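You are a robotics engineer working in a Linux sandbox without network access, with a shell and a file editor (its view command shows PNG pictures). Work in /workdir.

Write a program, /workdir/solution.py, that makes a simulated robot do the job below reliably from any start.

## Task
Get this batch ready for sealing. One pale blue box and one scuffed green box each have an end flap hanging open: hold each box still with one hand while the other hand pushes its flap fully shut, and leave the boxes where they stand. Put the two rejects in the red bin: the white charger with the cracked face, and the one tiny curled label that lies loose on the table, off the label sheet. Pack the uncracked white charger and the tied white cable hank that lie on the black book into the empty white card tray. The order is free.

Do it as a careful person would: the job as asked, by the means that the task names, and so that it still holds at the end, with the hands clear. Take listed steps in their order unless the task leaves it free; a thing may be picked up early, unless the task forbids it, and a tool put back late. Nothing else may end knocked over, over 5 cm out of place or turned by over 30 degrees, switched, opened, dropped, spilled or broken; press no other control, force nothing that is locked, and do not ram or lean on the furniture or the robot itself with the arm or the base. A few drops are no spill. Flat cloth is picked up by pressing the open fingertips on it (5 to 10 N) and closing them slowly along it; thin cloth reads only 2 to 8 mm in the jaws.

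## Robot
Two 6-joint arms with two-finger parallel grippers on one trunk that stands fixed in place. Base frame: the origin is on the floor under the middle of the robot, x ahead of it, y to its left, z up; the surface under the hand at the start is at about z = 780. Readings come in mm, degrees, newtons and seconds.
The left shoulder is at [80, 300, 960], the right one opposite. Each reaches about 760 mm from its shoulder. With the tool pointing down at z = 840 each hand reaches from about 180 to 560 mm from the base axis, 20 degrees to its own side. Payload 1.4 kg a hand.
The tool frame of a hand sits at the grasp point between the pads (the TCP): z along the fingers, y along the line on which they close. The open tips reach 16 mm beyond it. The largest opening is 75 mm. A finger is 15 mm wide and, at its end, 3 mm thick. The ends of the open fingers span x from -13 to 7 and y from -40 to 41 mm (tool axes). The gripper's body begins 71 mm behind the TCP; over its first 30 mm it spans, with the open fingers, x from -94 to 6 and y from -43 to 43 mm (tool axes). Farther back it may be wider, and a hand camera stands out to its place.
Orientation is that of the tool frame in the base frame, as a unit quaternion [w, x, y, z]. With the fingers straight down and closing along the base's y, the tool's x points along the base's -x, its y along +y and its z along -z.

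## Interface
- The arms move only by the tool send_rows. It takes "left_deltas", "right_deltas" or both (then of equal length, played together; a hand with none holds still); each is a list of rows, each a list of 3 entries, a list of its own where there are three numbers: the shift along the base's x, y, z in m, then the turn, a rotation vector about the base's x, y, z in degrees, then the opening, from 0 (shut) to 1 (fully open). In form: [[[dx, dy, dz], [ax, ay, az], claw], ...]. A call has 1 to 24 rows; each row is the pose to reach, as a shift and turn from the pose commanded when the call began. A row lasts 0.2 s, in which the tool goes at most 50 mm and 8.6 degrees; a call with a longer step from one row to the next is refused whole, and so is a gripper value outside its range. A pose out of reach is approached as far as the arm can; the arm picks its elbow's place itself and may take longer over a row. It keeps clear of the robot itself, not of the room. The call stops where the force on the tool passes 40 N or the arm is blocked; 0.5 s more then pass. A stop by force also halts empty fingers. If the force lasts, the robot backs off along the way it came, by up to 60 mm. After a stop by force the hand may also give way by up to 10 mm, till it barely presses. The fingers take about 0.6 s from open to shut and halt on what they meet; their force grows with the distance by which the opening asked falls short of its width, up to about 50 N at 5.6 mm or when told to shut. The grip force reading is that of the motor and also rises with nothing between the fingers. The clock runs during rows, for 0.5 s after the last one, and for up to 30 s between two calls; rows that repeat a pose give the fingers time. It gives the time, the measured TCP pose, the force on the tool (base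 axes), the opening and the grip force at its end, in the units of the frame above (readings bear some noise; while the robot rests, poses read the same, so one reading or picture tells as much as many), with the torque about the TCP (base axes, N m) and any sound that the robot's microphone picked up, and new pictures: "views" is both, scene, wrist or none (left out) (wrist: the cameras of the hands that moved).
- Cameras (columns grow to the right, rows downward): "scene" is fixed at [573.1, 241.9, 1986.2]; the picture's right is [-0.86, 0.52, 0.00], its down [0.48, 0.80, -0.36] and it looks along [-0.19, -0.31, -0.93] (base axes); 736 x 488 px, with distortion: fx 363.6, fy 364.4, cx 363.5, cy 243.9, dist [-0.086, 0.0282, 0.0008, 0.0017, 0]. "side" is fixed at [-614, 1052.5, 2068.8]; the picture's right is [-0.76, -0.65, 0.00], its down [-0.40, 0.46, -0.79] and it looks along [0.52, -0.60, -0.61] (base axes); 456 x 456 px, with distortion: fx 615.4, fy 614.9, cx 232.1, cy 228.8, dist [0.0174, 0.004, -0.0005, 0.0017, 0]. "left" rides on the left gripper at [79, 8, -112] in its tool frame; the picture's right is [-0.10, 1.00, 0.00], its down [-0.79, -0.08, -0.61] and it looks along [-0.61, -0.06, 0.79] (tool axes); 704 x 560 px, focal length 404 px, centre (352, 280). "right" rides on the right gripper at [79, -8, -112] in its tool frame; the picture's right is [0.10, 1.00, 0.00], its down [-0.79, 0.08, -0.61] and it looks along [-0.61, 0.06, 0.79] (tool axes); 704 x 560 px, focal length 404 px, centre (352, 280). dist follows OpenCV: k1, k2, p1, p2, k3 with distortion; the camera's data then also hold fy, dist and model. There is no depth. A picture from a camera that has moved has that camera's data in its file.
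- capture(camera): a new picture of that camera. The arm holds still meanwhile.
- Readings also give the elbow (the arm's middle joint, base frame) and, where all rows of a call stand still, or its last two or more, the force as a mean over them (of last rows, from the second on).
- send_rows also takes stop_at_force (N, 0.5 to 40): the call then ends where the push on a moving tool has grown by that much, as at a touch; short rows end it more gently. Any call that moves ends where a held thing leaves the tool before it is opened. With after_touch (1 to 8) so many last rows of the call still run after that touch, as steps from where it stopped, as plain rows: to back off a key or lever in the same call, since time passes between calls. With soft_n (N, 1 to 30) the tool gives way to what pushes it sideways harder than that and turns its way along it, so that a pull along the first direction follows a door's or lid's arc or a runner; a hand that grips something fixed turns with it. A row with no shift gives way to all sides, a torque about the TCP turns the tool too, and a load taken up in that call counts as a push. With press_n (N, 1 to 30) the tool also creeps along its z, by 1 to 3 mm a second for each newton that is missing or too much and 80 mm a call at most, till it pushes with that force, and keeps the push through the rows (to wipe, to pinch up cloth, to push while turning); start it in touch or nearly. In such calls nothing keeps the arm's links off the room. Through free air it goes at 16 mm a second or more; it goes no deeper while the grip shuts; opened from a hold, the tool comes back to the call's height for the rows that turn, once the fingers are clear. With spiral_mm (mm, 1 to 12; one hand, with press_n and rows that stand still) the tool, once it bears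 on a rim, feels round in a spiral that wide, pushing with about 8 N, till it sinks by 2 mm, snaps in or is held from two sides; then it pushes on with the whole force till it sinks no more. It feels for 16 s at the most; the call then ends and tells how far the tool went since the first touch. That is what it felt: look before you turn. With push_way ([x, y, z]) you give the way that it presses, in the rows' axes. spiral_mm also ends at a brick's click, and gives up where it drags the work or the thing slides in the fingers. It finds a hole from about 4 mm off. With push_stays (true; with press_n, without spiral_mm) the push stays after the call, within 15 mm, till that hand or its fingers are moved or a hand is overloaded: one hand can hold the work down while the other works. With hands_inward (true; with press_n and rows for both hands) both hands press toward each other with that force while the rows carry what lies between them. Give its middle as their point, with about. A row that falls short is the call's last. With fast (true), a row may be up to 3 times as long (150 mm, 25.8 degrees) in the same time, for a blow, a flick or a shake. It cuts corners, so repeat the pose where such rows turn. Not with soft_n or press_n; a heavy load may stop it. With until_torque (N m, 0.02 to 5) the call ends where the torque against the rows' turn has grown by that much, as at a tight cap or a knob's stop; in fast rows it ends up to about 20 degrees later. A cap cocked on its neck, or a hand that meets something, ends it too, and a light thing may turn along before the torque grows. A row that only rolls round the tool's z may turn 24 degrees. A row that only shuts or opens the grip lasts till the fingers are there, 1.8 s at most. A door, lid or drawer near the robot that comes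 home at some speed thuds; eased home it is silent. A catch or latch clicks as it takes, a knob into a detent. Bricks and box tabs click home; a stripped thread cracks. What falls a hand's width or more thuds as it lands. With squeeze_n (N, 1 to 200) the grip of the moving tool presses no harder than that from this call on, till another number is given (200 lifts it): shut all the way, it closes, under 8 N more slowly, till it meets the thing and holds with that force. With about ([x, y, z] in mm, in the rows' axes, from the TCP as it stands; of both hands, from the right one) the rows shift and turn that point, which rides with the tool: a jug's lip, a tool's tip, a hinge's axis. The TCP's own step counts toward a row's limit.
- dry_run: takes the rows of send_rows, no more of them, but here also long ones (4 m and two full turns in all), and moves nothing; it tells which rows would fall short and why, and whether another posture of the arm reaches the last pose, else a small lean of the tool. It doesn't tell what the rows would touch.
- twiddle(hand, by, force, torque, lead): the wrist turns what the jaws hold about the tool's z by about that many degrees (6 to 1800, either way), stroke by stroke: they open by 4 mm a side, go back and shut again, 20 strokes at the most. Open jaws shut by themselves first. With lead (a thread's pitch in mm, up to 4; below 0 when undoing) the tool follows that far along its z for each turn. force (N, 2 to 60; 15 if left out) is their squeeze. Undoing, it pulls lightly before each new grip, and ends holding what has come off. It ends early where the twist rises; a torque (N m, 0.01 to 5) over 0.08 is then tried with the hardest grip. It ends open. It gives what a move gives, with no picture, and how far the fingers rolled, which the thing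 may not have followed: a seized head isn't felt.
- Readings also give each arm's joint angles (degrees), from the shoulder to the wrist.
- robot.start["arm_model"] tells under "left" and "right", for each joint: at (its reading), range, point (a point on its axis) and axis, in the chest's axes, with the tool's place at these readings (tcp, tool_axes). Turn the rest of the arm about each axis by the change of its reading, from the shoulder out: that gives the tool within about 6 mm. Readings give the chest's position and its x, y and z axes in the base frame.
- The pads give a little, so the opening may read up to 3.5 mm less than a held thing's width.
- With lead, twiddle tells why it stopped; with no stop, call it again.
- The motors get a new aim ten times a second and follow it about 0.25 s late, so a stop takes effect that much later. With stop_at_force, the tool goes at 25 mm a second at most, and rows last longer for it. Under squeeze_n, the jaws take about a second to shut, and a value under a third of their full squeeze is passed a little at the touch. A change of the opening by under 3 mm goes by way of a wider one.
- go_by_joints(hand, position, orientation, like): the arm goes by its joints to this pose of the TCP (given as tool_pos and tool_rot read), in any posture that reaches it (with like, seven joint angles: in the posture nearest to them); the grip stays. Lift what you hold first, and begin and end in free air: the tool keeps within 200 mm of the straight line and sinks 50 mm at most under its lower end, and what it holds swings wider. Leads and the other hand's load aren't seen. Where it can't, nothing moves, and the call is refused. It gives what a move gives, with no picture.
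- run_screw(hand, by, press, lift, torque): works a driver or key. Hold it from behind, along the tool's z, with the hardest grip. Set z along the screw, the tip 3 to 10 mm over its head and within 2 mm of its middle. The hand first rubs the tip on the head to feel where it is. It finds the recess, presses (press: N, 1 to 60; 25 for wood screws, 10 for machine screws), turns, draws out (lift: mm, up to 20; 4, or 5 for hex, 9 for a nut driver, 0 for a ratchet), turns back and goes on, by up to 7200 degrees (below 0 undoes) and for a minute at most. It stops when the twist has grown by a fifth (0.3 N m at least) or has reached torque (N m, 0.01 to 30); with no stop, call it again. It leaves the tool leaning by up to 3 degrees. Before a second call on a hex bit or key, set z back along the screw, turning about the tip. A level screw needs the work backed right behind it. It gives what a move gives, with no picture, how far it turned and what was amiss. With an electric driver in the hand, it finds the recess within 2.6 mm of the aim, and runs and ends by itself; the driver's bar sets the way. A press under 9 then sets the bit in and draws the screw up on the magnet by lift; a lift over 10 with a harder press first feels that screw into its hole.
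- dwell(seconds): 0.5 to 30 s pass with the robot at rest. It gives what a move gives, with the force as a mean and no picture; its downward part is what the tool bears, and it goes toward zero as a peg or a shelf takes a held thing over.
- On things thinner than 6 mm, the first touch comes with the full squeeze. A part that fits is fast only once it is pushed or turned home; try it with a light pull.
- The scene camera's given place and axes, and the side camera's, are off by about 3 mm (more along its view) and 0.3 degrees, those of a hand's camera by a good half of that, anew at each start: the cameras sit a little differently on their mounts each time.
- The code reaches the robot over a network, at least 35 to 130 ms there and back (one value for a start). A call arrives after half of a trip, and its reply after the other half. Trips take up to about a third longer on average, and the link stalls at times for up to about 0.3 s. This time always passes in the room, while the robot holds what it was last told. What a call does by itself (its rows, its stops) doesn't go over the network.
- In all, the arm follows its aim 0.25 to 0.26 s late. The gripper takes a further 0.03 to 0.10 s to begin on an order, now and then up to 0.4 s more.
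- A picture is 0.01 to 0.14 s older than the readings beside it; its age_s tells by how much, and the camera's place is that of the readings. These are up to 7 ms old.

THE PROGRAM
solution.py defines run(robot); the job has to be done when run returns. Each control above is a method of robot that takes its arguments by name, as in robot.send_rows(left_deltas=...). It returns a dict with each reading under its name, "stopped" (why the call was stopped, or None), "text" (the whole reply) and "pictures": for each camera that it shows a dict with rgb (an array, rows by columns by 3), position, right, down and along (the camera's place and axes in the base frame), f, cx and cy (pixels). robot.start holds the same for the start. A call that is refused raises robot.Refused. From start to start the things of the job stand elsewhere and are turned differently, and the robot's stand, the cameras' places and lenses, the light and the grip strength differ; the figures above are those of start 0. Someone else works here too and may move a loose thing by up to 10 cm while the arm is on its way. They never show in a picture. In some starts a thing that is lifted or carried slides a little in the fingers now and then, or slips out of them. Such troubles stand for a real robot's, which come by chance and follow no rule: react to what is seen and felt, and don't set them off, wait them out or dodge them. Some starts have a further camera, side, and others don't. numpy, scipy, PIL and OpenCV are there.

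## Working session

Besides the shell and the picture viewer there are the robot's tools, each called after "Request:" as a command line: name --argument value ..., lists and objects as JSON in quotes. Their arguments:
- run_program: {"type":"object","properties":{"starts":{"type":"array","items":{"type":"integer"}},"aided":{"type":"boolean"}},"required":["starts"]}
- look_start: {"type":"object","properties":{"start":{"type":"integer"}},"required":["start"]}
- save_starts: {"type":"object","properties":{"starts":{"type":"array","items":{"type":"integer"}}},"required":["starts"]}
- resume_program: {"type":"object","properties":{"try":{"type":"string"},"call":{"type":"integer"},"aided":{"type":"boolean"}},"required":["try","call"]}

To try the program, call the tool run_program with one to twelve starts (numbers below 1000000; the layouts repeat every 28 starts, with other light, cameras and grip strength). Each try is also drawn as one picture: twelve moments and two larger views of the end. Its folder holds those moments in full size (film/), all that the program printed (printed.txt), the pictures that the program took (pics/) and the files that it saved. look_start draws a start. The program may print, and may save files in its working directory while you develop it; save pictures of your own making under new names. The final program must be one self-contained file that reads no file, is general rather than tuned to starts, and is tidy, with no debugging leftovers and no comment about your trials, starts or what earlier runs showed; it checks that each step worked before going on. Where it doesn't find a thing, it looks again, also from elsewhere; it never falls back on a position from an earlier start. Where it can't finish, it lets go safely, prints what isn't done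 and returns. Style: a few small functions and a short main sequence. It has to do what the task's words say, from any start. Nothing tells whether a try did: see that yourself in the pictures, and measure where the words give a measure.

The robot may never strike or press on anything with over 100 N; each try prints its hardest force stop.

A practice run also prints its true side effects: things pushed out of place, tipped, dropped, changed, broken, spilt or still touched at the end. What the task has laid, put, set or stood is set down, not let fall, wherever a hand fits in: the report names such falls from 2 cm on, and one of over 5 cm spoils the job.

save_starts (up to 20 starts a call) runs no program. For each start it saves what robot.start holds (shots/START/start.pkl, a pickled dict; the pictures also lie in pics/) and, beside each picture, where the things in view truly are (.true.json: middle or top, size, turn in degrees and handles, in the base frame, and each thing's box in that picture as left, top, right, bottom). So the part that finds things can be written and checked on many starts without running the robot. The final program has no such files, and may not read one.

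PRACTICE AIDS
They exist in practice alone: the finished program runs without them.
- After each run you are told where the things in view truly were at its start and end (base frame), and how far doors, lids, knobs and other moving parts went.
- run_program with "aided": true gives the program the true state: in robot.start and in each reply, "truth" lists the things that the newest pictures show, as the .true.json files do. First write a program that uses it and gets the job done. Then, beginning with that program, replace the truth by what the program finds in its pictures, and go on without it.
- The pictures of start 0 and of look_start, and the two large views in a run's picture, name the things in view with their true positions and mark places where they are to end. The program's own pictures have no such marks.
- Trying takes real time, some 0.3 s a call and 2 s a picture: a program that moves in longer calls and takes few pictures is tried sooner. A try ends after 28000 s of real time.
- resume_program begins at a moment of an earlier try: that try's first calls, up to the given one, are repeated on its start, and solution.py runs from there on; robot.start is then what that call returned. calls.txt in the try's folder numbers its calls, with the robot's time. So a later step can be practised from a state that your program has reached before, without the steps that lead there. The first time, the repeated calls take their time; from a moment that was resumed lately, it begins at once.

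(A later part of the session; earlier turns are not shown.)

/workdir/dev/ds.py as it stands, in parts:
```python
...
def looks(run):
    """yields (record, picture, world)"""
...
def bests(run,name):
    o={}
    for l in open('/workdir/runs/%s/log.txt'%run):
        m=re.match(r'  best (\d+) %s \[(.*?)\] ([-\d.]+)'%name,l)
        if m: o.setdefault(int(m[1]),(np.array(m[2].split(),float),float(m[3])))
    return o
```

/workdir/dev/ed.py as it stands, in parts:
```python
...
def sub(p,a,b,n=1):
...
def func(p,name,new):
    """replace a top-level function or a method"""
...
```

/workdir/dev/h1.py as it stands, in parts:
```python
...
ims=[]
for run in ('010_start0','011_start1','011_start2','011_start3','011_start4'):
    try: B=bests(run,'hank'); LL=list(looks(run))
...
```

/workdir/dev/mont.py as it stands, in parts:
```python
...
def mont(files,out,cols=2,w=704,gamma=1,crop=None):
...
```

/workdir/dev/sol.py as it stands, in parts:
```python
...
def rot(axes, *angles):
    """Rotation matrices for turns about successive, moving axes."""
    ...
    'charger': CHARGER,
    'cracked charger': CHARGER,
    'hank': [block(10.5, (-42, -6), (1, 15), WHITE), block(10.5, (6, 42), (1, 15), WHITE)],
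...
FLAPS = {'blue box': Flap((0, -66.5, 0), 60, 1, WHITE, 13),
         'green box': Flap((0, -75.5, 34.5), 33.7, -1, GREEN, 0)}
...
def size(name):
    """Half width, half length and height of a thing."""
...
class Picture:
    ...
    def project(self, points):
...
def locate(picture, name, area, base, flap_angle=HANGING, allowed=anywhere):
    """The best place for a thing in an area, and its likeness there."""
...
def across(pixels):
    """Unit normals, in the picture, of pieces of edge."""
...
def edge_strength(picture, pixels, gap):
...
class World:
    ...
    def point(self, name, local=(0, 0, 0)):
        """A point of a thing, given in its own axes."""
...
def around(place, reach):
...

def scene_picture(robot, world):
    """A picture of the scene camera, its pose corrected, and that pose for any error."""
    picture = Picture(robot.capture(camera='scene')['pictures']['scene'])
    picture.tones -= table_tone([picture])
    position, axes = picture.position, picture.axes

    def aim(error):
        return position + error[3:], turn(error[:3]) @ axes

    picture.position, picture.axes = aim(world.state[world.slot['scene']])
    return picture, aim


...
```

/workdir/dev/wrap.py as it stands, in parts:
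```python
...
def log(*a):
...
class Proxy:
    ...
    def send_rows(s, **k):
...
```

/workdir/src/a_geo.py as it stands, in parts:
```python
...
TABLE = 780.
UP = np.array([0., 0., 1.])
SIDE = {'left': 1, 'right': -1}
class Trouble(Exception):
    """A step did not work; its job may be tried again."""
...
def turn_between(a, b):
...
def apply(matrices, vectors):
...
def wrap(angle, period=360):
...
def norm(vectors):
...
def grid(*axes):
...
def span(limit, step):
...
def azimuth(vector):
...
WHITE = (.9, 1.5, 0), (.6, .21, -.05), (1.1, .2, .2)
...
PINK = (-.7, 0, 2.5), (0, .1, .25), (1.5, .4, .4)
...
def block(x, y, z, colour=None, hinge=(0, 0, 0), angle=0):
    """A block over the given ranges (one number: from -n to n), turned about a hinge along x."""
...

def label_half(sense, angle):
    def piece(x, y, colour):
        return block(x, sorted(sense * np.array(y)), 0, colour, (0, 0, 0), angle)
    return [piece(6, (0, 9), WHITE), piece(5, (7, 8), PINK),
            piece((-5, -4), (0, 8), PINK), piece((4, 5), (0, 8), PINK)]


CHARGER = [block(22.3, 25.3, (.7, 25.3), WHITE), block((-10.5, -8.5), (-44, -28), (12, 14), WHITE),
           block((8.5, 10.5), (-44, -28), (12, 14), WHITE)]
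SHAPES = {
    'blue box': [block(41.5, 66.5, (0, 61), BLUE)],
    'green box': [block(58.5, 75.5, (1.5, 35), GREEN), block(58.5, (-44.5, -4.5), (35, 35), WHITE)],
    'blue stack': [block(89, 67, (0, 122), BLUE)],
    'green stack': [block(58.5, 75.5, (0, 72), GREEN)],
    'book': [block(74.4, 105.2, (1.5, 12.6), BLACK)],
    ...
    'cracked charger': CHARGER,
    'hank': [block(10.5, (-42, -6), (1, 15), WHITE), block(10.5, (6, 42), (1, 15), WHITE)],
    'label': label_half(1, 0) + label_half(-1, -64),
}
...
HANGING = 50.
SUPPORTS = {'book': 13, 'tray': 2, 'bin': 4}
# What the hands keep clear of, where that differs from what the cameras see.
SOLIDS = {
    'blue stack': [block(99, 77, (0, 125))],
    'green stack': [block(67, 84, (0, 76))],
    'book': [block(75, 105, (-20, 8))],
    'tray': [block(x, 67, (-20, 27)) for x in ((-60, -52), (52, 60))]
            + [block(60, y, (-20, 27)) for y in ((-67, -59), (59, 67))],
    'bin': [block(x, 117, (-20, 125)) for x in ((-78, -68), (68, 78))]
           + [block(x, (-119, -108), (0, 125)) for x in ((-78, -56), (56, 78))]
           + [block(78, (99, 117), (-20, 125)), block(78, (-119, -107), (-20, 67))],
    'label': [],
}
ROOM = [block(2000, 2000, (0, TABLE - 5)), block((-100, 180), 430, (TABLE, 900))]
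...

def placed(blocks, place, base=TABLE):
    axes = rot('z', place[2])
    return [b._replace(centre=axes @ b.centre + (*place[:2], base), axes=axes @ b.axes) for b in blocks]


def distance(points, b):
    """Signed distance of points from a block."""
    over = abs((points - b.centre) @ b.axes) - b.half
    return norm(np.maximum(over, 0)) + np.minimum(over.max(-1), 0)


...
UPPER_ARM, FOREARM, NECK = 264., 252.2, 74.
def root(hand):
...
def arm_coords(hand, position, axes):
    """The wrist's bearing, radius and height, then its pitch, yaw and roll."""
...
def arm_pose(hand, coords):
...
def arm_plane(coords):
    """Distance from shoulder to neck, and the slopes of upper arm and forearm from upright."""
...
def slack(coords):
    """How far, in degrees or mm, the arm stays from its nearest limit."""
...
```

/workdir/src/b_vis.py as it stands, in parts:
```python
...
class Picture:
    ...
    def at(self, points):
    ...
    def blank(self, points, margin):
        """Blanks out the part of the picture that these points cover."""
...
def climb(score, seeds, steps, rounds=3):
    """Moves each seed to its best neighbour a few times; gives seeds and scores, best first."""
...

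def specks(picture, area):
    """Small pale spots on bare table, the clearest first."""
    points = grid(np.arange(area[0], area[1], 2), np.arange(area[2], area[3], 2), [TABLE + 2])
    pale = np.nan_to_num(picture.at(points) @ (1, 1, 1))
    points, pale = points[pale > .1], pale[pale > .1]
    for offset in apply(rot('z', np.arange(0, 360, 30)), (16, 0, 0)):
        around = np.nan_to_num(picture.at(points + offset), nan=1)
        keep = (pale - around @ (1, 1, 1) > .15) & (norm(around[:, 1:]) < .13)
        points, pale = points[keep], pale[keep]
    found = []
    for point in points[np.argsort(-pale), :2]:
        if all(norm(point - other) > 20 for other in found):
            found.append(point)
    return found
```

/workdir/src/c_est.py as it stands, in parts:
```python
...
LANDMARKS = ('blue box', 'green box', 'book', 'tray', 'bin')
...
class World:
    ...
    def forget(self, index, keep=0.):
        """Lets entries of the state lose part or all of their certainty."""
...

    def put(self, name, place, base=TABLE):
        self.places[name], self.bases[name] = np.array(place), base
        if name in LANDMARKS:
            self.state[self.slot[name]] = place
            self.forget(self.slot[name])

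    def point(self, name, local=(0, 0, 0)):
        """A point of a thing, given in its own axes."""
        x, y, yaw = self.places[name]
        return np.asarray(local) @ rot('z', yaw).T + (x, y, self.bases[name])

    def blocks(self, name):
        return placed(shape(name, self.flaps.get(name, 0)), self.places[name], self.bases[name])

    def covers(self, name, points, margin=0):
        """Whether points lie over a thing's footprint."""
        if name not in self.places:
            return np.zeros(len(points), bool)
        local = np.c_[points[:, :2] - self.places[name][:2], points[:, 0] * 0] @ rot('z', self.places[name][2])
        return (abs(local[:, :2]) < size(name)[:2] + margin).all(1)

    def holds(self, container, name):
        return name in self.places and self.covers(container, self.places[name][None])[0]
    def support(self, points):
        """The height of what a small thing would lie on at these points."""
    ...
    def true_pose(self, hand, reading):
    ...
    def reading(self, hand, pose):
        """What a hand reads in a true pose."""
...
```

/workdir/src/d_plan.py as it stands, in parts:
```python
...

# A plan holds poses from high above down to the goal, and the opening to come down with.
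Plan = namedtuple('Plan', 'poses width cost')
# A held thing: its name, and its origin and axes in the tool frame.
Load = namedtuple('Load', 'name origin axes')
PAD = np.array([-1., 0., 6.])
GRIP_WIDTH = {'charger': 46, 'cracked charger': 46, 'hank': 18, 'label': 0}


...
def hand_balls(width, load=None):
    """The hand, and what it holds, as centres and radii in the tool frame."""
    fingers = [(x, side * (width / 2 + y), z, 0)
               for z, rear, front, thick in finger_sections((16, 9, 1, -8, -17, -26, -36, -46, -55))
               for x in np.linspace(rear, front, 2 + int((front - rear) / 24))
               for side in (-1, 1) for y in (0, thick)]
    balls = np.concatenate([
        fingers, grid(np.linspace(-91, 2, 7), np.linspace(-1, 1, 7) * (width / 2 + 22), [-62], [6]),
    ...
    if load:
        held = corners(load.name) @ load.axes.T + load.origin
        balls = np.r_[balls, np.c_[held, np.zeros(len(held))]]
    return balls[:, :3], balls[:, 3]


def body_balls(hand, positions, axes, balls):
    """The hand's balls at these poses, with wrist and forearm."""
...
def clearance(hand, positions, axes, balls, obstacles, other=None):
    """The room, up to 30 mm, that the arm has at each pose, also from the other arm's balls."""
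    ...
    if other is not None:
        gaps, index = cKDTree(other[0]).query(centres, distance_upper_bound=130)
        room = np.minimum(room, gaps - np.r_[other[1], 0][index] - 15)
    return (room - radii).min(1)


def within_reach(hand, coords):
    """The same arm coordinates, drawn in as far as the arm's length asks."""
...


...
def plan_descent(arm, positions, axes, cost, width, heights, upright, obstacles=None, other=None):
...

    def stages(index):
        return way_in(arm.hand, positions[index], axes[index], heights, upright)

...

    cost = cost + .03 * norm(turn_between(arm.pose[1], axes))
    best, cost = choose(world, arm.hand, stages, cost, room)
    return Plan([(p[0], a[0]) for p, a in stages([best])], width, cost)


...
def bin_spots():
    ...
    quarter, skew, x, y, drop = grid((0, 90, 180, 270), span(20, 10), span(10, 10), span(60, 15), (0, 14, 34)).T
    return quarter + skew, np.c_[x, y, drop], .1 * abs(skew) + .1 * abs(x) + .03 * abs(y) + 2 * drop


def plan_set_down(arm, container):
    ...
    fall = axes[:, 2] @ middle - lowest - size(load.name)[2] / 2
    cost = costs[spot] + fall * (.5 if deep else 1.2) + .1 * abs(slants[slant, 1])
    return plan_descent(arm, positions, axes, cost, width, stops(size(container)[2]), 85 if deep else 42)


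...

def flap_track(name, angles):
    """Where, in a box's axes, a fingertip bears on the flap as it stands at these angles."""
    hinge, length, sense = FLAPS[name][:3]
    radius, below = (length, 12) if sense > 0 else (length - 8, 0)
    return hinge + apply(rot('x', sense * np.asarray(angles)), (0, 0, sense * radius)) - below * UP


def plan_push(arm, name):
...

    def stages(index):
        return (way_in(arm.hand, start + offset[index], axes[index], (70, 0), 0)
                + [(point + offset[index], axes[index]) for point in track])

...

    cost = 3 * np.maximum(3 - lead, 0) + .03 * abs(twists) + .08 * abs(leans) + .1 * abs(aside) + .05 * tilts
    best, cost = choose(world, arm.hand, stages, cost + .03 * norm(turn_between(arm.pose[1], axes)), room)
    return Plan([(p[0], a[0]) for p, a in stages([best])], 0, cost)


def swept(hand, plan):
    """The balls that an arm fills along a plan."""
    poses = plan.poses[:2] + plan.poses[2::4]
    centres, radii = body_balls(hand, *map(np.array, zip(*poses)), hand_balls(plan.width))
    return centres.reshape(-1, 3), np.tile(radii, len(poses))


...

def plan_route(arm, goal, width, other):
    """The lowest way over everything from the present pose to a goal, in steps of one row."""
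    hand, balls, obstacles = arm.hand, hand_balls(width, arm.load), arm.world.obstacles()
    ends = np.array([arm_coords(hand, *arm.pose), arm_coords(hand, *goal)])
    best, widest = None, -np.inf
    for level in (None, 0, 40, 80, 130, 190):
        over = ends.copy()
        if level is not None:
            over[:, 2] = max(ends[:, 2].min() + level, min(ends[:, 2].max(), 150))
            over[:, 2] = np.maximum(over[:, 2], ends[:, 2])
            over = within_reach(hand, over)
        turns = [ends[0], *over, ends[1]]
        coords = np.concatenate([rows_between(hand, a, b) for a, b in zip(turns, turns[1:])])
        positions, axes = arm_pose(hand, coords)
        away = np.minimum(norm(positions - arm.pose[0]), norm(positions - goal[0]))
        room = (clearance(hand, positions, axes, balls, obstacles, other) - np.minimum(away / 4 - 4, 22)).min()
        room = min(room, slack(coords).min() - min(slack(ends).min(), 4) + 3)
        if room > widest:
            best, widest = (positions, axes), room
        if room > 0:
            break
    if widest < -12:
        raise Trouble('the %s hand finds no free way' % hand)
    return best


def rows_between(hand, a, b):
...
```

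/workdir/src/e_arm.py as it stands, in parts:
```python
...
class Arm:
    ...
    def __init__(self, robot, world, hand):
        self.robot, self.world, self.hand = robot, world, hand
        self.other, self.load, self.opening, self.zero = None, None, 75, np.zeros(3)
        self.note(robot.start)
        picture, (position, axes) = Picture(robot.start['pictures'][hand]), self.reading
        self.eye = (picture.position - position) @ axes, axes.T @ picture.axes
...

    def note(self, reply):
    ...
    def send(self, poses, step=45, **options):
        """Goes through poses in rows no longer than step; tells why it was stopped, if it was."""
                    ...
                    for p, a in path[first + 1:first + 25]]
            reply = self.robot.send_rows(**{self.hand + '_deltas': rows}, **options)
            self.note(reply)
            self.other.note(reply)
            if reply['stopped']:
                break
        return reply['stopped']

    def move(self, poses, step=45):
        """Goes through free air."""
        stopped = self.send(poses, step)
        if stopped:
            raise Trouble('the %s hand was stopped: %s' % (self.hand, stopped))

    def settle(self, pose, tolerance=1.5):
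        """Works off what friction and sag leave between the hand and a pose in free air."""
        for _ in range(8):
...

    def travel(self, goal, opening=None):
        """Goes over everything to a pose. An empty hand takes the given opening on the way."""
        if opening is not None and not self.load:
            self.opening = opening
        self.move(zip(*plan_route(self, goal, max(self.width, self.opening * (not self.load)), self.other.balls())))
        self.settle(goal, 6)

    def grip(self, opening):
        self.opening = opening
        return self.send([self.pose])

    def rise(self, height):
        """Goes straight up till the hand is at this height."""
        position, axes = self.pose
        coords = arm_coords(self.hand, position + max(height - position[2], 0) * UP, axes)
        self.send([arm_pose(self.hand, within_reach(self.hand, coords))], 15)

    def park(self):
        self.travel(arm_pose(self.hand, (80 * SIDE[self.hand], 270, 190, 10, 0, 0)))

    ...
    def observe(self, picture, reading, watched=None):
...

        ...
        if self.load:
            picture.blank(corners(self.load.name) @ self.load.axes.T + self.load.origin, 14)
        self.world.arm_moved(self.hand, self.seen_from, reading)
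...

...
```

View /workdir/m.png

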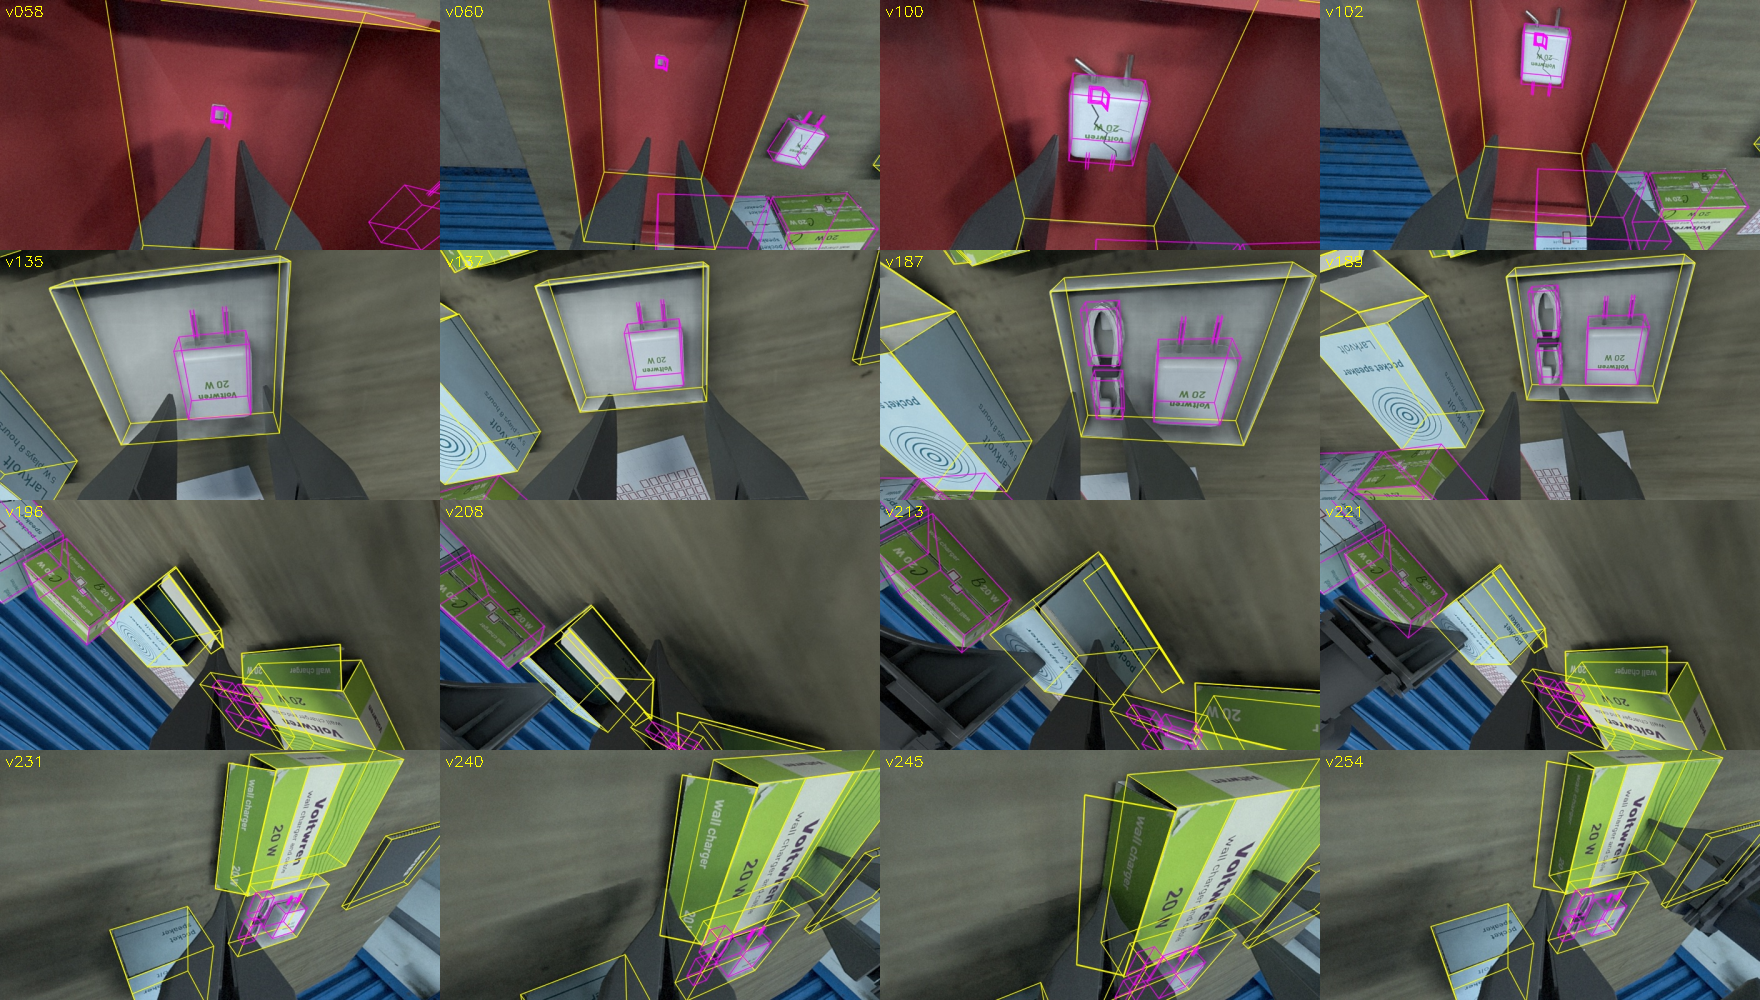

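```bash
cd /workdir/dev; cat > f1.py <<'E'
from ds import *
def flap_shows(W,p,name,angles):
    hinge,length,sense=FLAPS[name][:3]; half=size(name)[0]-1.5
    x=np.linspace(-half,half,5); r=np.linspace(.4,1,3)*length
    E=[((a,length),(b,length)) for a,b in zip(x,x[1:])]+[((s*half,a),(s*half,b)) for s in(-1,1) for a,b in zip(r,r[1:])]
    E=np.array(E); P=np.linspace(E[:,0],E[:,1],6,axis=1); P=np.stack([P[...,0],0*P[...,0],sense*P[...,1]],-1)
    out=[]
    for a in angles:
        px=p.project(W.point(name,hinge+P@rot('x',sense*a).T))
        s=np.max([edge_strength(p,px+o*across(px),1.2) for o in (-2,-1,0,1,2)],0); s=s/(s+.2)
        out.append((np.nanmean(s[:4]),np.nanmax([np.mean(s[4:6]),np.mean(s[6:])])))
    return np.array(out)
import warnings; warnings.simplefilter('ignore')
ims=[]
for run in ('011_start1','011_start2','011_start3','011_start4'):
    T=open('/workdir/runs/%s/log.txt'%run).read()
    marks=[(int(m[2]),m[1]) for m in re.finditer(r'> shut_flap (\w+ box) @(\d+)',T)]
    hands=[(m.start(),m[1]) for m in re.finditer(r'plan_push (\w+)',T)]
    for l,get in looks(run):
        nm=[n for k,n in marks if k<l['n']]
        if not nm or l['arm']['width']>5: continue
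        p,W=get(); A=np.arange(0,62,2); o=flap_shows(W,p,nm[-1],A); m=np.nan_to_num(o.min(1)); k=4+m[4:].argmax()
        print(run[-1],l['n'],nm[-1][:5],'a',A[k],'%.2f'%m[k],' '.join('%d'%(10*v) for v in m))
        im=(255*(p.rgb[...,::-1]/255)**.7).astype(np.uint8); c=p.project(W.point(nm[-1],(0,-85,25))); im=cv2.getRectSubPix(im,(300,300),tuple(map(float,c))); cv2.putText(im,'%s %d'%(run[-1],l['n']),(5,20),0,.6,(0,255,255),2); ims.append(im)
    for name in ('charger','hank','label','cracked charger'):
        for l,get in looks(run):
            w=l['world']
            if name in w['places'] and w['bases'][name] in (782,784) and l['arm']:
                p,W=get(); pl,sc=locate(p,name,around(W.places[name],15),lambda q:W.bases[name]); print('   ',run[-1],l['n'],name,(pl-W.places[name]).round(),'%.2f'%sc)
                c=globals().setdefault('cnt',{}); c[run,name]=c.get((run,name),0)+1
                if c[run,name]==2: break
mont(ims,'/workdir/m.png',8,200)
E
python3 f1.py
```

```text
1 149 blue  a 54 0.71 7 7 7 7 6 6 5 4 4 5 5 5 5 4 4 3 4 3 3 5 6 6 1 1 0 4 6 7 2 3 3
1 158 blue  a 56 0.48 0 0 0 0 0 0 0 0 0 0 0 0 0 0 0 0 0 0 0 0 0 0 0 0 0 0 0 0 4 4 4
1 163 blue  a 8 0.86 8 8 8 8 8 7 5 5 2 1 2 4 3 2 2 2 1 1 1 1 1 1 1 1 1 1 1 1 1 2 1
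1 170 blue  a 8 0.78 8 8 8 7 7 7 4 2 1 1 1 1 1 1 1 2 2 1 3 3 3 3 2 4 3 3 3 1 1 4 4
1 179 green a 54 0.76 6 5 2 2 1 0 0 0 1 0 0 0 0 0 2 4 4 4 5 6 6 7 7 7 7 7 7 7 7 7 6
1 189 green a 46 0.58 2 2 1 0 1 1 1 1 1 1 1 1 1 1 1 1 2 1 1 1 2 3 4 5 4 4 3 3 4 4 5
1 194 green a 12 0.68 2 2 2 2 5 6 6 6 6 3 1 1 1 1 0 1 1 1 0 0 1 0 0 0 0 0 0 0 0 0 0
1 202 green a 8 0.33 8 7 6 4 3 2 2 2 2 2 2 2 2 2 1 1 1 1 0 0 1 1 1 0 0 0 0 0 0 0 1
    1 126 charger [ 3.  1. -3.] 0.41
    1 128 charger [-1.  0. -3.] 0.37
    1 62 label [ -2.  -4. 108.] 0.12
    1 64 label [ -3.  -4. 108.] 0.11
2 196 blue  a 52 0.81 8 8 7 5 5 5 5 4 4 4 3 2 1 2 2 1 1 2 3 7 7 2 1 1 0 6 8 4 4 7 4
2 208 blue  a 40 0.86 7 7 6 6 6 5 4 3 3 2 3 5 5 5 5 5 4 2 1 8 8 0 1 1 1 6 6 2 2 2 2
2 213 blue  a 10 0.60 8 7 3 2 3 6 5 2 1 1 1 0 0 0 0 3 3 2 3 3 1 1 4 1 2 5 2 2 1 1 1
2 221 blue  a 50 0.76 8 7 7 6 3 1 0 0 0 0 0 0 0 1 2 2 2 3 1 4 4 4 3 1 5 7 7 1 4 6 2
2 231 green a 48 0.76 4 3 3 2 1 1 1 1 1 1 2 2 2 3 3 3 4 5 6 6 7 7 7 7 7 7 7 7 7 7 7
2 240 green a 42 0.62 2 1 1 1 1 1 1 1 2 2 2 1 2 2 2 2 2 3 3 4 5 6 6 5 5 5 5 5 5 5 5
2 245 green a 10 0.74 3 2 3 6 6 7 6 5 3 2 1 1 1 1 1 1 1 1 2 1 1 1 1 1 1 1 1 1 1 1 1
2 254 green a 8 0.36 8 7 6 5 3 2 2 2 2 2 2 2 2 2 1 1 1 1 1 1 1 1 1 1 1 1 1 1 1 1 1
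    2 135 charger [ 2.  1. -1.] 0.37
    2 137 charger [ 19.  -2. 179.] 0.39
    2 187 hank [-14. -16.  -1.] 0.43
    2 189 hank [-16. -14. 179.] 0.50
    2 58 label [-1. -0. -3.] 0.35
    2 60 label [  -5.   -2. -271.] 0.29
    2 100 cracked charger [  -2.    4. -270.] 0.42
    2 102 cracked charger [  -4.   -1. -180.] 0.55
3 232 blue  a 52 0.76 8 8 8 8 5 5 5 4 4 5 5 4 4 3 3 3 3 2 2 3 3 6 2 1 0 6 7 3 4 3 4
3 251 blue  a 42 0.76 6 5 5 5 4 4 4 5 5 5 5 4 5 5 5 5 4 4 3 2 5 7 6 4 1 1 6 4 1 2 2
3 256 blue  a 50 0.51 7 8 8 5 4 2 2 2 1 1 1 1 1 1 1 1 1 2 2 3 2 3 3 1 2 5 2 4 2 2 2
3 262 blue  a 56 0.43 7 6 4 2 1 1 0 0 0 0 0 0 0 0 0 0 1 2 2 2 2 2 2 1 3 1 1 2 4 1 2
    3 200 charger [  0. -10.  -2.] 0.37
    3 202 charger [ 0. -0. -2.] 0.43
    3 160 cracked charger [ -7.  -2. 270.] 0.42
    3 162 cracked charger [-8.  3.  0.] 0.58
4 238 blue  a 40 0.86 8 8 8 8 7 5 4 4 4 4 4 4 4 4 4 3 4 3 4 8 8 8 2 1 1 6 6 7 2 3 3
4 248 blue  a 52 0.74 0 0 0 0 0 0 0 0 0 1 1 1 2 2 2 2 2 2 2 4 5 5 4 0 1 4 7 6 3 3 3
4 253 blue  a 8 0.84 8 8 8 8 8 7 6 4 2 2 3 1 2 2 2 2 1 1 1 1 1 1 1 1 1 1 1 1 0 1 1
4 262 blue  a 60 0.69 7 7 7 6 6 6 4 2 1 0 1 0 0 0 0 0 1 2 4 3 2 3 3 1 3 3 3 2 1 1 6
4 270 green a 52 0.76 5 3 3 2 2 1 2 1 1 1 1 2 2 3 5 4 5 5 6 7 7 7 7 7 7 7 7 7 7 7 7
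4 280 green a 44 0.52 2 2 2 2 2 2 2 1 2 2 2 2 2 2 2 2 2 3 3 3 3 4 5 4 4 4 3 3 3 3 3
4 285 green a 12 0.70 3 2 3 2 4 6 7 6 6 3 1 1 2 2 1 1 1 1 2 2 1 1 2 1 2 2 2 1 1 2 2
4 292 green a 8 0.42 8 7 7 5 4 3 3 2 2 2 2 2 2 2 2 2 1 1 1 1 1 1 1 1 1 1 1 1 1 1 1
    4 129 charger [ 1.  2. -1.] 0.38
    4 131 charger [-1.  1. -1.] 0.34
    4 67 label [10. 13.  8.] 0.15
    4 69 label [-15.  -8. 191.] 0.13
    4 99 cracked charger [1. 7. 2.] 0.61
    4 101 cracked charger [1. 5. 2.] 0.55
```

View /workdir/m.png

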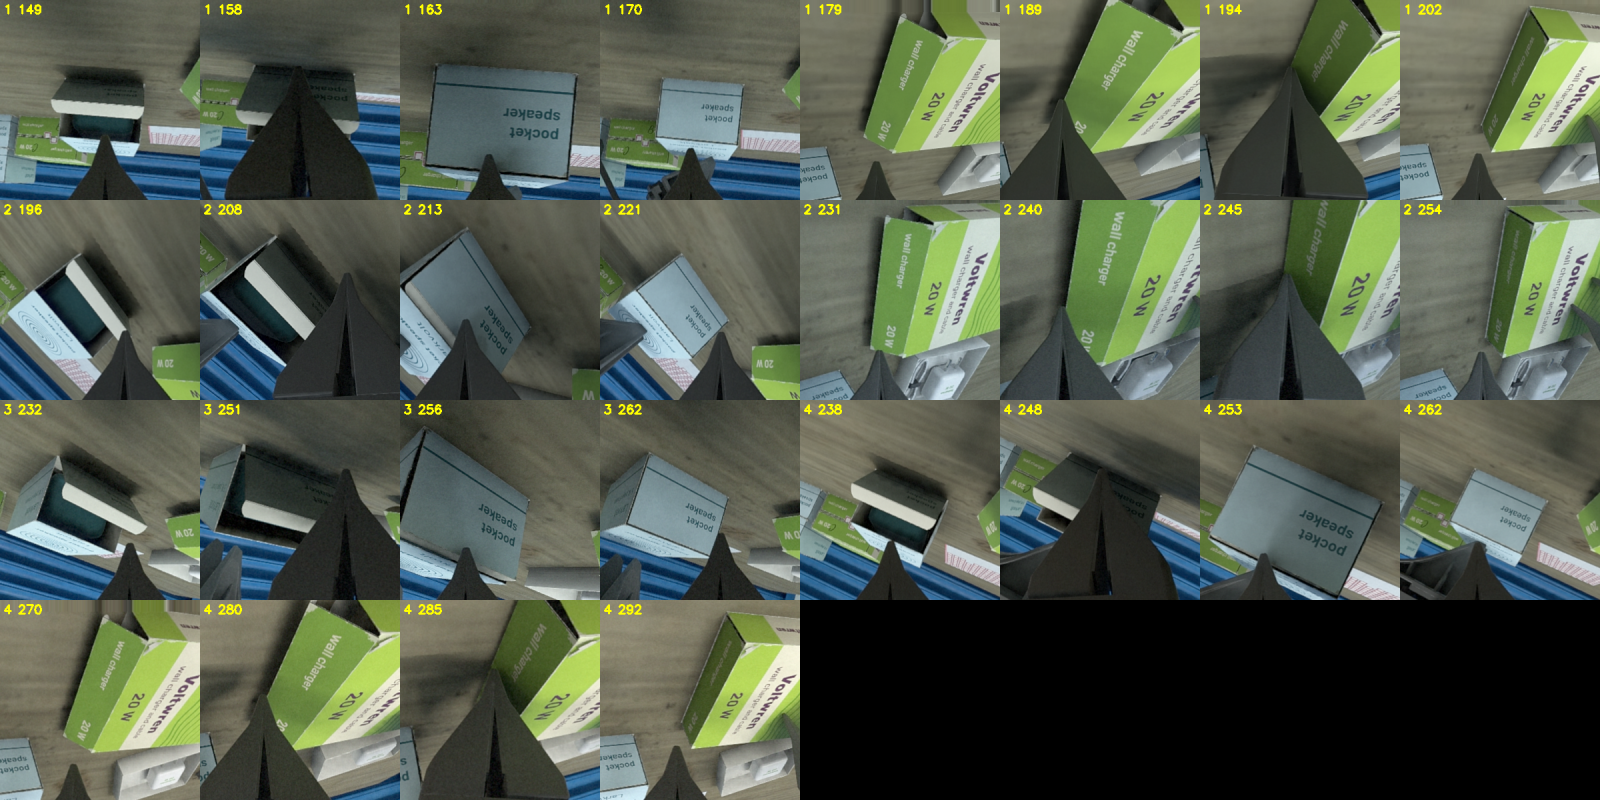

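```bash
cd /workdir/dev; cp -r ../src ../src_v1; cat > p1.py <<'E'
from ed import *
# ---- geometry
sub('a_geo.py','''def label_half(sense''','''def placed(blocks, place, base=TABLE):
    axes = rot('z', place[2])
    return [b._replace(centre=axes @ b.centre + (*place[:2], base), axes=axes @ b.axes) for b in blocks]


def strand(a, b):
    return placed([block(norm(b - a) / 2, 2, (2, 14), WHITE)], (*(a + b) / 2, azimuth(b - a)), 0)[0]


def label_half(sense''')
s=open('../src/a_geo.py').read(); i=s.rindex('def placed('); j=s.index('def distance(')
open('../src/a_geo.py','w').write(s[:i]+s[j:])
sub('a_geo.py',"""    'hank': [block(10.5, (-42, -6), (1, 15), WHITE), block(10.5, (6, 42), (1, 15), WHITE)],
""","""    'hank': [strand(side * a, side * b) for side in grid((-1, 1), (-1, 1))
             for a, b in (((6, 6), (9.7, 25)), ((9.7, 25), (2.5, 42)))],
""")
sub('a_geo.py',"""    'bin': [block(x, 117, (-20, 125)) for x in ((-78, -68), (68, 78))]
           + [block(x, (-119, -108), (0, 125)) for x in ((-78, -56), (56, 78))]
           + [block(78, (99, 117), (-20, 125)), block(78, (-119, -107), (-20, 67))],
    'label': [],
""","""    'bin': [block(x, 115, (0, 125)) for x in ((-76, -68), (68, 76))]
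           + [block(x, (-118, -108), (0, 125)) for x in ((-76, -56), (56, 76))]
           + [block(76, (99, 115), (0, 125)), block(76, (-116, -107), (0, 66)), block(68, 108, (-5, -5))],
    'charger': [CHARGER[0], block(10.5, 44, (12, 14))],
    'cracked charger': [CHARGER[0], block(10.5, 44, (12, 14))],
    'hank': [block(11, 43, (1, 15))],
    'label': [],
""")
# ---- vision
sub('b_vis.py','''def specks(''','''def locate_bin(picture, area):
    """The place in an area at which the bin's walls cover just what is red, and how well they do."""
    xs, ys = np.arange(area[0] - 420, area[1] + 420, 4), np.arange(area[2] - 420, area[3] + 420, 4)
    points = grid(xs, ys, [TABLE + 60])
    red = np.nan_to_num(np.clip((picture.at(points)[:, 2] - .3) * 8, -1, 1))
    walls = np.array([b.centre + b.half * grid(*[(-1, 1)] * 3) for b in SOLIDS['bin']])
    low, high = np.reshape(area, (2, 2)).T

    def cover(place):
        rays = walls @ rot('z', place[2]).T + (*place[:2], TABLE) - picture.position
        cast = picture.position + rays * (TABLE + 60 - picture.position[2]) / np.minimum(rays[..., 2:], -5)
        mask = np.zeros((len(xs), len(ys)), np.uint8)
        for wall in ((cast - points[0])[..., 1::-1] * 4).astype(np.int32, order='C'):
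            cv2.fillConvexPoly(mask, cv2.convexHull(wall), 1, shift=4)
        return red[mask.ravel() > 0].sum() / max(red[red > 0].sum(), 1000)

    def score(places):
        return np.array([cover(p) if np.all((low <= p[:2]) & (p[:2] <= high)) else -1 for p in places])

    middle = np.median(points[red == red.max(), :2], 0)
    seeds = grid(span(50, 50), span(50, 50), span(170, 20))
    seeds[:, :2] = np.clip(seeds[:, :2] + middle, low, high)
    seeds = seeds[np.argsort(-score(seeds))]
    for step, count in ((16, 12), (8, 6), (4, 3), (2, 2)):
        seeds, scores = climb(score, seeds[:count], np.array([1, 1, .5]) * step)
    return seeds[0], scores[0]


def specks(''')
# ---- world
func('c_est.py','put','''
    def put(self, name, place, base=TABLE):
        """Notes a thing's place. What lies on it or in it goes along."""
        for other in list(GRIP_WIDTH) * (name in SUPPORTS):
            if self.holds(name, other):
                spin = place[2] - self.places[name][2]
                self.places[other] = place + rot('z', spin) @ (self.places[other] - self.places[name])
        self.places[name], self.bases[name] = np.array(place), base
        if name in LANDMARKS:
            self.state[self.slot[name]] = place
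            self.forget(self.slot[name])
''')
func('c_est.py','covers','''
    def covers(self, name, points, margin=0):
        """Whether points lie over a thing."""
        covered = np.zeros(len(points), bool)
        for b in self.blocks(name) if name in self.places else ():
            covered |= distance(np.c_[points[:, :2], np.full(len(points), b.centre[2])], b) < margin
        return covered
''')
sub('d_plan.py',"GRIP_WIDTH = {'charger': 46, 'cracked charger': 46, 'hank': 18, 'label': 0}\n","")
sub('a_geo.py',"SUPPORTS = ","GRIP_WIDTH = {'charger': 46, 'cracked charger': 46, 'hank': 18, 'label': 0}\nSUPPORTS = ")
# ---- planning
sub('d_plan.py','''# A held thing: its name, and its origin and axes in the tool frame.
Load = namedtuple('Load', 'name origin axes')''','''# A held thing: its name, its origin and axes in the tool frame, and the plan that took it.
Load = namedtuple('Load', 'name origin axes plan')''')
func('d_plan.py','corners','''
def corners(load):
    """Points all over a held thing, in the tool frame."""
    points = [grid(*[np.linspace(-h, h, 2 + int(h / 12)) for h in b.half]) @ b.axes.T + b.centre
              for b in SOLIDS[load.name] or SHAPES[load.name] if b.colour is not PINK]
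    return np.concatenate(points) @ load.axes.T + load.origin
''')
sub('d_plan.py','''        held = corners(load.name) @ load.axes.T + load.origin
        balls = np.r_[balls, np.c_[held, np.zeros(len(held))]]''','''        balls = np.r_[balls, np.pad(corners(load), ((0, 0), (0, 1)))]''')
sub('d_plan.py',"held = corners(load.name) @ load.axes.T + load.origin","held = corners(load)")
sub('d_plan.py',"distance_upper_bound=130","distance_upper_bound=170")
sub('d_plan.py',"[index] - 15)","[index])")
func('d_plan.py','within_reach','''
def within_reach(coords):
    """The same arm coordinates, drawn in and pitched up as far as the arm's limits ask."""
    coords = np.array(coords)
    for _ in range(3):
        pitch = np.radians(coords[..., 3])
        level = np.sqrt(np.maximum(496 ** 2 - (coords[..., 2] + NECK * np.cos(pitch)) ** 2, 0))
        coords[..., 1] = np.minimum(coords[..., 1], level + 20 + NECK * np.sin(pitch))
        coords[..., 3] = np.maximum(coords[..., 3], 87 - arm_plane(coords)[2])
    return coords
''')
func('d_plan.py','way_in','''
def way_in(arm, positions, axes, heights, upright):
    """Poses at these heights over goals: straight above them up to a height, then drawn back."""
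    back = axes[..., 2] * (1, 1, 0)
    poses = []
    for height in heights:
        pose = positions + height * UP - back * max(height - upright, 0), axes
        poses.append(arm.posed(within_reach(arm.coords(pose))) if height > upright else pose)
    return poses
''')
sub('d_plan.py','way_in(arm.hand,','way_in(arm,',0)
func('d_plan.py','choose','''
def choose(arm, stages, cost, room):
    """The cheapest way through the stages, counting the arm's limits and tight room.

    stages(index) gives poses, the goal last, and room(index) the clearance, for some candidates.
    """
    def cramped(spare):
        return np.where(spare > 0, 16 * np.exp(-abs(spare) / 6), np.inf)

    index = np.flatnonzero(np.isfinite(cost))
    least = cost[index] + cramped(slack(arm.coords(stages(index)[-1])))
    index, least = index[np.argsort(least)], np.sort(least)
    best, lowest = None, np.inf
    for first in range(0, min(len(index), 6000), 100):
        if least[first] >= lowest:
            break
        batch = index[first:first + 100]
        free, spare = room(batch), np.min([slack(arm.coords(pose)) for pose in stages(batch)], 0)
        total = np.where(free > 0, cost[batch] + cramped(spare) + 30 * np.exp(-abs(free) / 3), np.inf)
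        if total.min() < lowest:
            best, lowest = batch[total.argmin()], total.min()
    if best is None:
        raise Trouble('the %s hand has no way there' % arm.hand)
    return [(positions[0], axes[0]) for positions, axes in stages([best])], lowest
''')
sub('d_plan.py','''    best, cost = choose(world, arm.hand, stages, cost, room)
    return Plan([(p[0], a[0]) for p, a in stages([best])], width, cost)''','''    return Plan(*choose(arm, stages, cost, room), width)''')
sub('d_plan.py','''    best, cost = choose(world, arm.hand, stages, cost + .03 * norm(turn_between(arm.pose[1], axes)), room)
    return Plan([(p[0], a[0]) for p, a in stages([best])], 0, cost)''','''    return Plan(*choose(arm, stages, cost + .03 * norm(turn_between(arm.pose[1], axes)), room), 0)''')
sub('d_plan.py',"'poses width cost'","'poses cost width'")
sub('d_plan.py',"# A plan holds poses from high above down to the goal, and the opening to come down with.","# A plan holds poses from high above down to the goal, their cost, and the opening to come down with.")
sub('d_plan.py',"    return centres.reshape(-1, 3), np.tile(radii, len(poses))","    return centres.reshape(-1, 3), np.tile(radii, len(poses)) + 42")
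sub('d_plan.py','"""The balls that an arm fills along a plan."""','"""The balls that an arm fills along a plan, with a margin."""')
func('d_plan.py','flap_track','''
def flap_track(name, angles):
    """Where, in a box's axes, a fingertip bears on the flap as it stands at these angles."""
    hinge, length, sense = FLAPS[name][:3]
    edge = apply(rot('x', sense * np.asarray(angles)), (0, 0, sense * length))
    return hinge + edge * ((1, 1, .7) if sense > 0 else .76)  - 5 * UP * (sense > 0)
'''.replace(')  -',') -'))
func('d_plan.py','plan_route','''
def plan_route(arm, goal, width, other):
    """The lowest way over everything from the present pose to a goal, in steps of one row."""
    hand, balls, obstacles = arm.hand, hand_balls(width, arm.load), arm.world.obstacles()
    ends = np.array([arm.coords(arm.pose), arm.coords(goal)])
    best, widest = None, -np.inf
    for radius, level in itertools.product((np.inf, 260), (0, 40, 80, 130, 190)):
        over = ends.copy()
        over[:, 1] = np.minimum(ends[:, 1], radius)
        over[:, 2] = np.maximum(ends[:, 2], max(ends[:, 2].min() + level, min(ends[:, 2].max(), 150)))
        turns = [ends[0], *within_reach(over), ends[1]]
        coords = np.concatenate([rows_between(hand, a, b) for a, b in zip(turns, turns[1:])] + [ends[1:]])
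        positions, axes = arm.posed(coords)
        away = np.minimum(norm(positions - arm.pose[0]), norm(positions - goal[0]))
        room = (clearance(hand, positions, axes, balls, obstacles, other) - np.minimum(away / 4 - 4, 22)).min()
        room = min(room, slack(coords).min() - min(slack(ends).min(), 4) + 3)
        if room > widest:
            best, widest = (positions, axes), room
        if room > 0:
            break
    if widest < -12:
        raise Trouble('the %s hand finds no free way' % hand)
    return best
''')
sub('d_plan.py',"""    return quarter + skew, np.c_[x, y, drop], .1 * abs(skew) + .1 * abs(x) + .03 * abs(y) + 2 * drop""","""    return quarter + skew, np.c_[x, y, drop], .1 * abs(skew) + .1 * abs(x) + .03 * abs(y) + 2 * drop""")
sub('d_plan.py',"""    cost = costs[spot] + fall * (.5 if deep else 1.2) + .1 * abs(slants[slant, 1])
""","""    cost = costs[spot] + fall * (.5 if deep else 1.2) + .1 * abs(slants[slant, 1])
    cost += 4 * world.covers('label', positions, 32)
""")
# ---- arm
sub('e_arm.py',"        self.other, self.load, self.opening, self.zero = None, None, 75, np.zeros(3)\n","        self.other, self.load, self.opening, self.zero = None, None, 75, np.zeros(3)\n        self.way_down = []\n")
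func('e_arm.py','balls','''
    def coords(self, pose):
        return arm_coords(self.hand, *self.world.reading(self.hand, pose))

    def posed(self, coords):
        return self.world.true_pose(self.hand, arm_pose(self.hand, coords))

    def balls(self):
        position, axes = self.pose
        centres, radii = body_balls(self.hand, position[None], axes[None], hand_balls(self.width, self.load))
        return centres[0], radii + 25
''')
sub('e_arm.py','''            reply = self.robot.send_rows(**{self.hand + '_deltas': rows}, **options)
            self.note(reply)
            self.other.note(reply)
            if reply['stopped']:
                break
        return reply['stopped']
''','''            reply = self.robot.send_rows(**{self.hand + '_deltas': rows}, **options)
            self.note(reply)
            self.other.note(reply)
            self.check_load()
            if reply['stopped'] or 'out of reach' in reply['text']:
                return reply['stopped'] or 'out of reach'
        return None

    def check_load(self):
        if self.load and self.width < GRIP_WIDTH[self.load.name] - 10:
            name, self.load = self.load.name, None
            self.world.put(name, (*self.pose[0][:2], 0), self.world.support(self.pose[0][None])[0])
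            raise Trouble('the %s slipped from the fingers' % name)
''')
func('e_arm.py','move','''
    def move(self, poses, step=45):
        """Goes through free air; tells whether the arm reached all the poses."""
        stopped = self.send(poses, step)
        if stopped and stopped != 'out of reach':
            raise Trouble('the %s hand was stopped: %s' % (self.hand, stopped))
        return not stopped
''')
func('e_arm.py','settle','''
    def settle(self, pose, tolerance):
        """Works off what friction and sag leave between the hand and a pose in free air."""
        for _ in range(6):
            miss = max(norm(self.pose[0] - pose[0]), norm(turn_between(self.pose[1], pose[1])))
            if miss < tolerance or not self.move([pose], 20):
                break
        if norm(self.pose[0] - pose[0]) > 20:
            raise Trouble('the %s hand does not get there' % self.hand)

    def creep(self, pose, way, give):
        """Goes on to a pose along a way till the hand lags by give; tells how far it stays short."""
        position, axes = pose
        lag, limit = 0, np.inf
        for _ in range(5):
            short = way @ (position - self.pose[0])
            step = np.clip(short, 0, limit)
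            stopped = self.send([(position + (step - short) * way, axes)], 5, stop_at_force=22)
            miss = position - self.pose[0]
            lag, limit = lag + step - short + way @ miss + 15 * bool(stopped), 8
            if lag > give or (way @ miss < 1.8 and norm(np.cross(way, miss)) < 1.8):
                break
        return way @ miss
''')
func('e_arm.py','travel','''
    def travel(self, goal, opening=None):
        """Goes over everything to a pose. An empty hand takes the given opening on the way."""
        self.leave()
        if opening is not None and not self.load:
            self.opening = opening
        for _ in range(3):
            if self.move(zip(*plan_route(self, goal, max(self.width, self.opening), self.other.balls()))):
                return self.settle(goal, 6)
        self.settle(self.pose if norm(self.pose[0] - goal[0]) > 20 else goal, 6)

    def leave(self):
        """Goes back up the way that the hand came down."""
        way, self.way_down = self.way_down, []
        if way:
            self.move([pose for pose in way[:1:-1] if pose[0][2] > self.pose[0][2]] + way[1::-1], 8)
            self.settle(way[0], 10)
''')
sub('e_arm.py','''        self.settle(self.pose if norm(self.pose[0] - goal[0]) > 20 else goal, 6)
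''','''        if norm(self.pose[0] - goal[0]) > 20:
            raise Trouble('the %s hand does not get there' % self.hand)
''')
func('e_arm.py','rise','''
    def rise(self, height):
        position, axes = self.pose
        self.move([self.posed(within_reach(self.coords((position + height * UP, axes))))], 15)
''')
sub('e_arm.py',"self.travel(arm_pose(self.hand, (80 * SIDE[self.hand], 270, 190, 10, 0, 0)))","self.travel(self.posed((80 * SIDE[self.hand], 270, 190, 10, 0, 0)))")
sub('e_arm.py',"picture.blank(corners(self.load.name) @ self.load.axes.T + self.load.origin, 14)","picture.blank(corners(self.load), 14)")
E
python3 p1.py && cat > ../src/f_find.py <<'E'
# ---------------------------------------------------------------- finding

TABLE_AREA = (220, 820, -720, 620)
SURVEY = {'left': (('book', 0), ('tray', -40), ('green box', 30), ('blue box', -20)),
          'right': (('blue box', 30), ('green box', -30), ('cracked charger', 40), ('bin', -20))}
# The likeness from which a thing counts as seen.
SEEN = {'label': .3, 'bin': .6}


def around(place, reach):
    return place[0] - reach, place[0] + reach, place[1] - reach, place[1] + reach


def apart(a, b):
    """How far two places differ, a degree counting like a millimetre."""
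    return max(norm(a[:2] - b[:2]), abs(wrap(a[2] - b[2])))


def best_place(world, picture, name, area):
    """Where in an area a thing shows best, off the other things, and how well."""
    def allowed(points):
        if name in FLAPS:
            return np.max([norm(points - root(hand)[:2]) for hand in SIDE], 0) < 735
        others = set(world.places) - {name} - ({'book'} if name in ('charger', 'hank') else set())
        return ~np.any([points[:, 0] < 200] + [world.covers(other, points, 3) for other in others], 0)

    def base(points):
        return world.support(points) if name in GRIP_WIDTH else TABLE

    if name == 'bin':
        return locate_bin(picture, area)
    place, score = locate(picture, name, area, base, world.flaps.get(name, 0), allowed)
    if name in world.places and name not in (*FLAPS, 'label'):
        place[2] = world.places[name][2] + wrap(place[2] - world.places[name][2], 180)
    return place, score


def find(world, picture, name, area):
    """Takes a thing's place from a picture; tells whether it shows there."""
    place, score = best_place(world, picture, name, area)
    if score > SEEN.get(name, .38):
        world.put(name, place)
    return score > SEEN.get(name, .38)


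def notice_move(world, picture, name):
    """Takes a new place for a landmark that clearly shows better there than where it stood."""
    known = world.places[name]
    place, score = best_place(world, picture, name, around(known, 120))
    if apart(place, known) > 8 and score > SEEN.get(name, .38):
        stayed, likeness_there = best_place(world, picture, name, around(known, 3))
        if score > likeness_there + (.05 if name == 'bin' else .15) or apart(stayed, known) < 30 and False:
            world.put(name, place)
    world.forget(world.slot[name], .98)
E
python3 - <<'E'
s=open('/workdir/src_v1/f_find.py').read()
print(s[s.index('def scene_picture'):][:10])
open('/workdir/src/f_find.py','a').write('\n\n'+s[s.index('def scene_picture'):])
E
```

```text
def scene_
```

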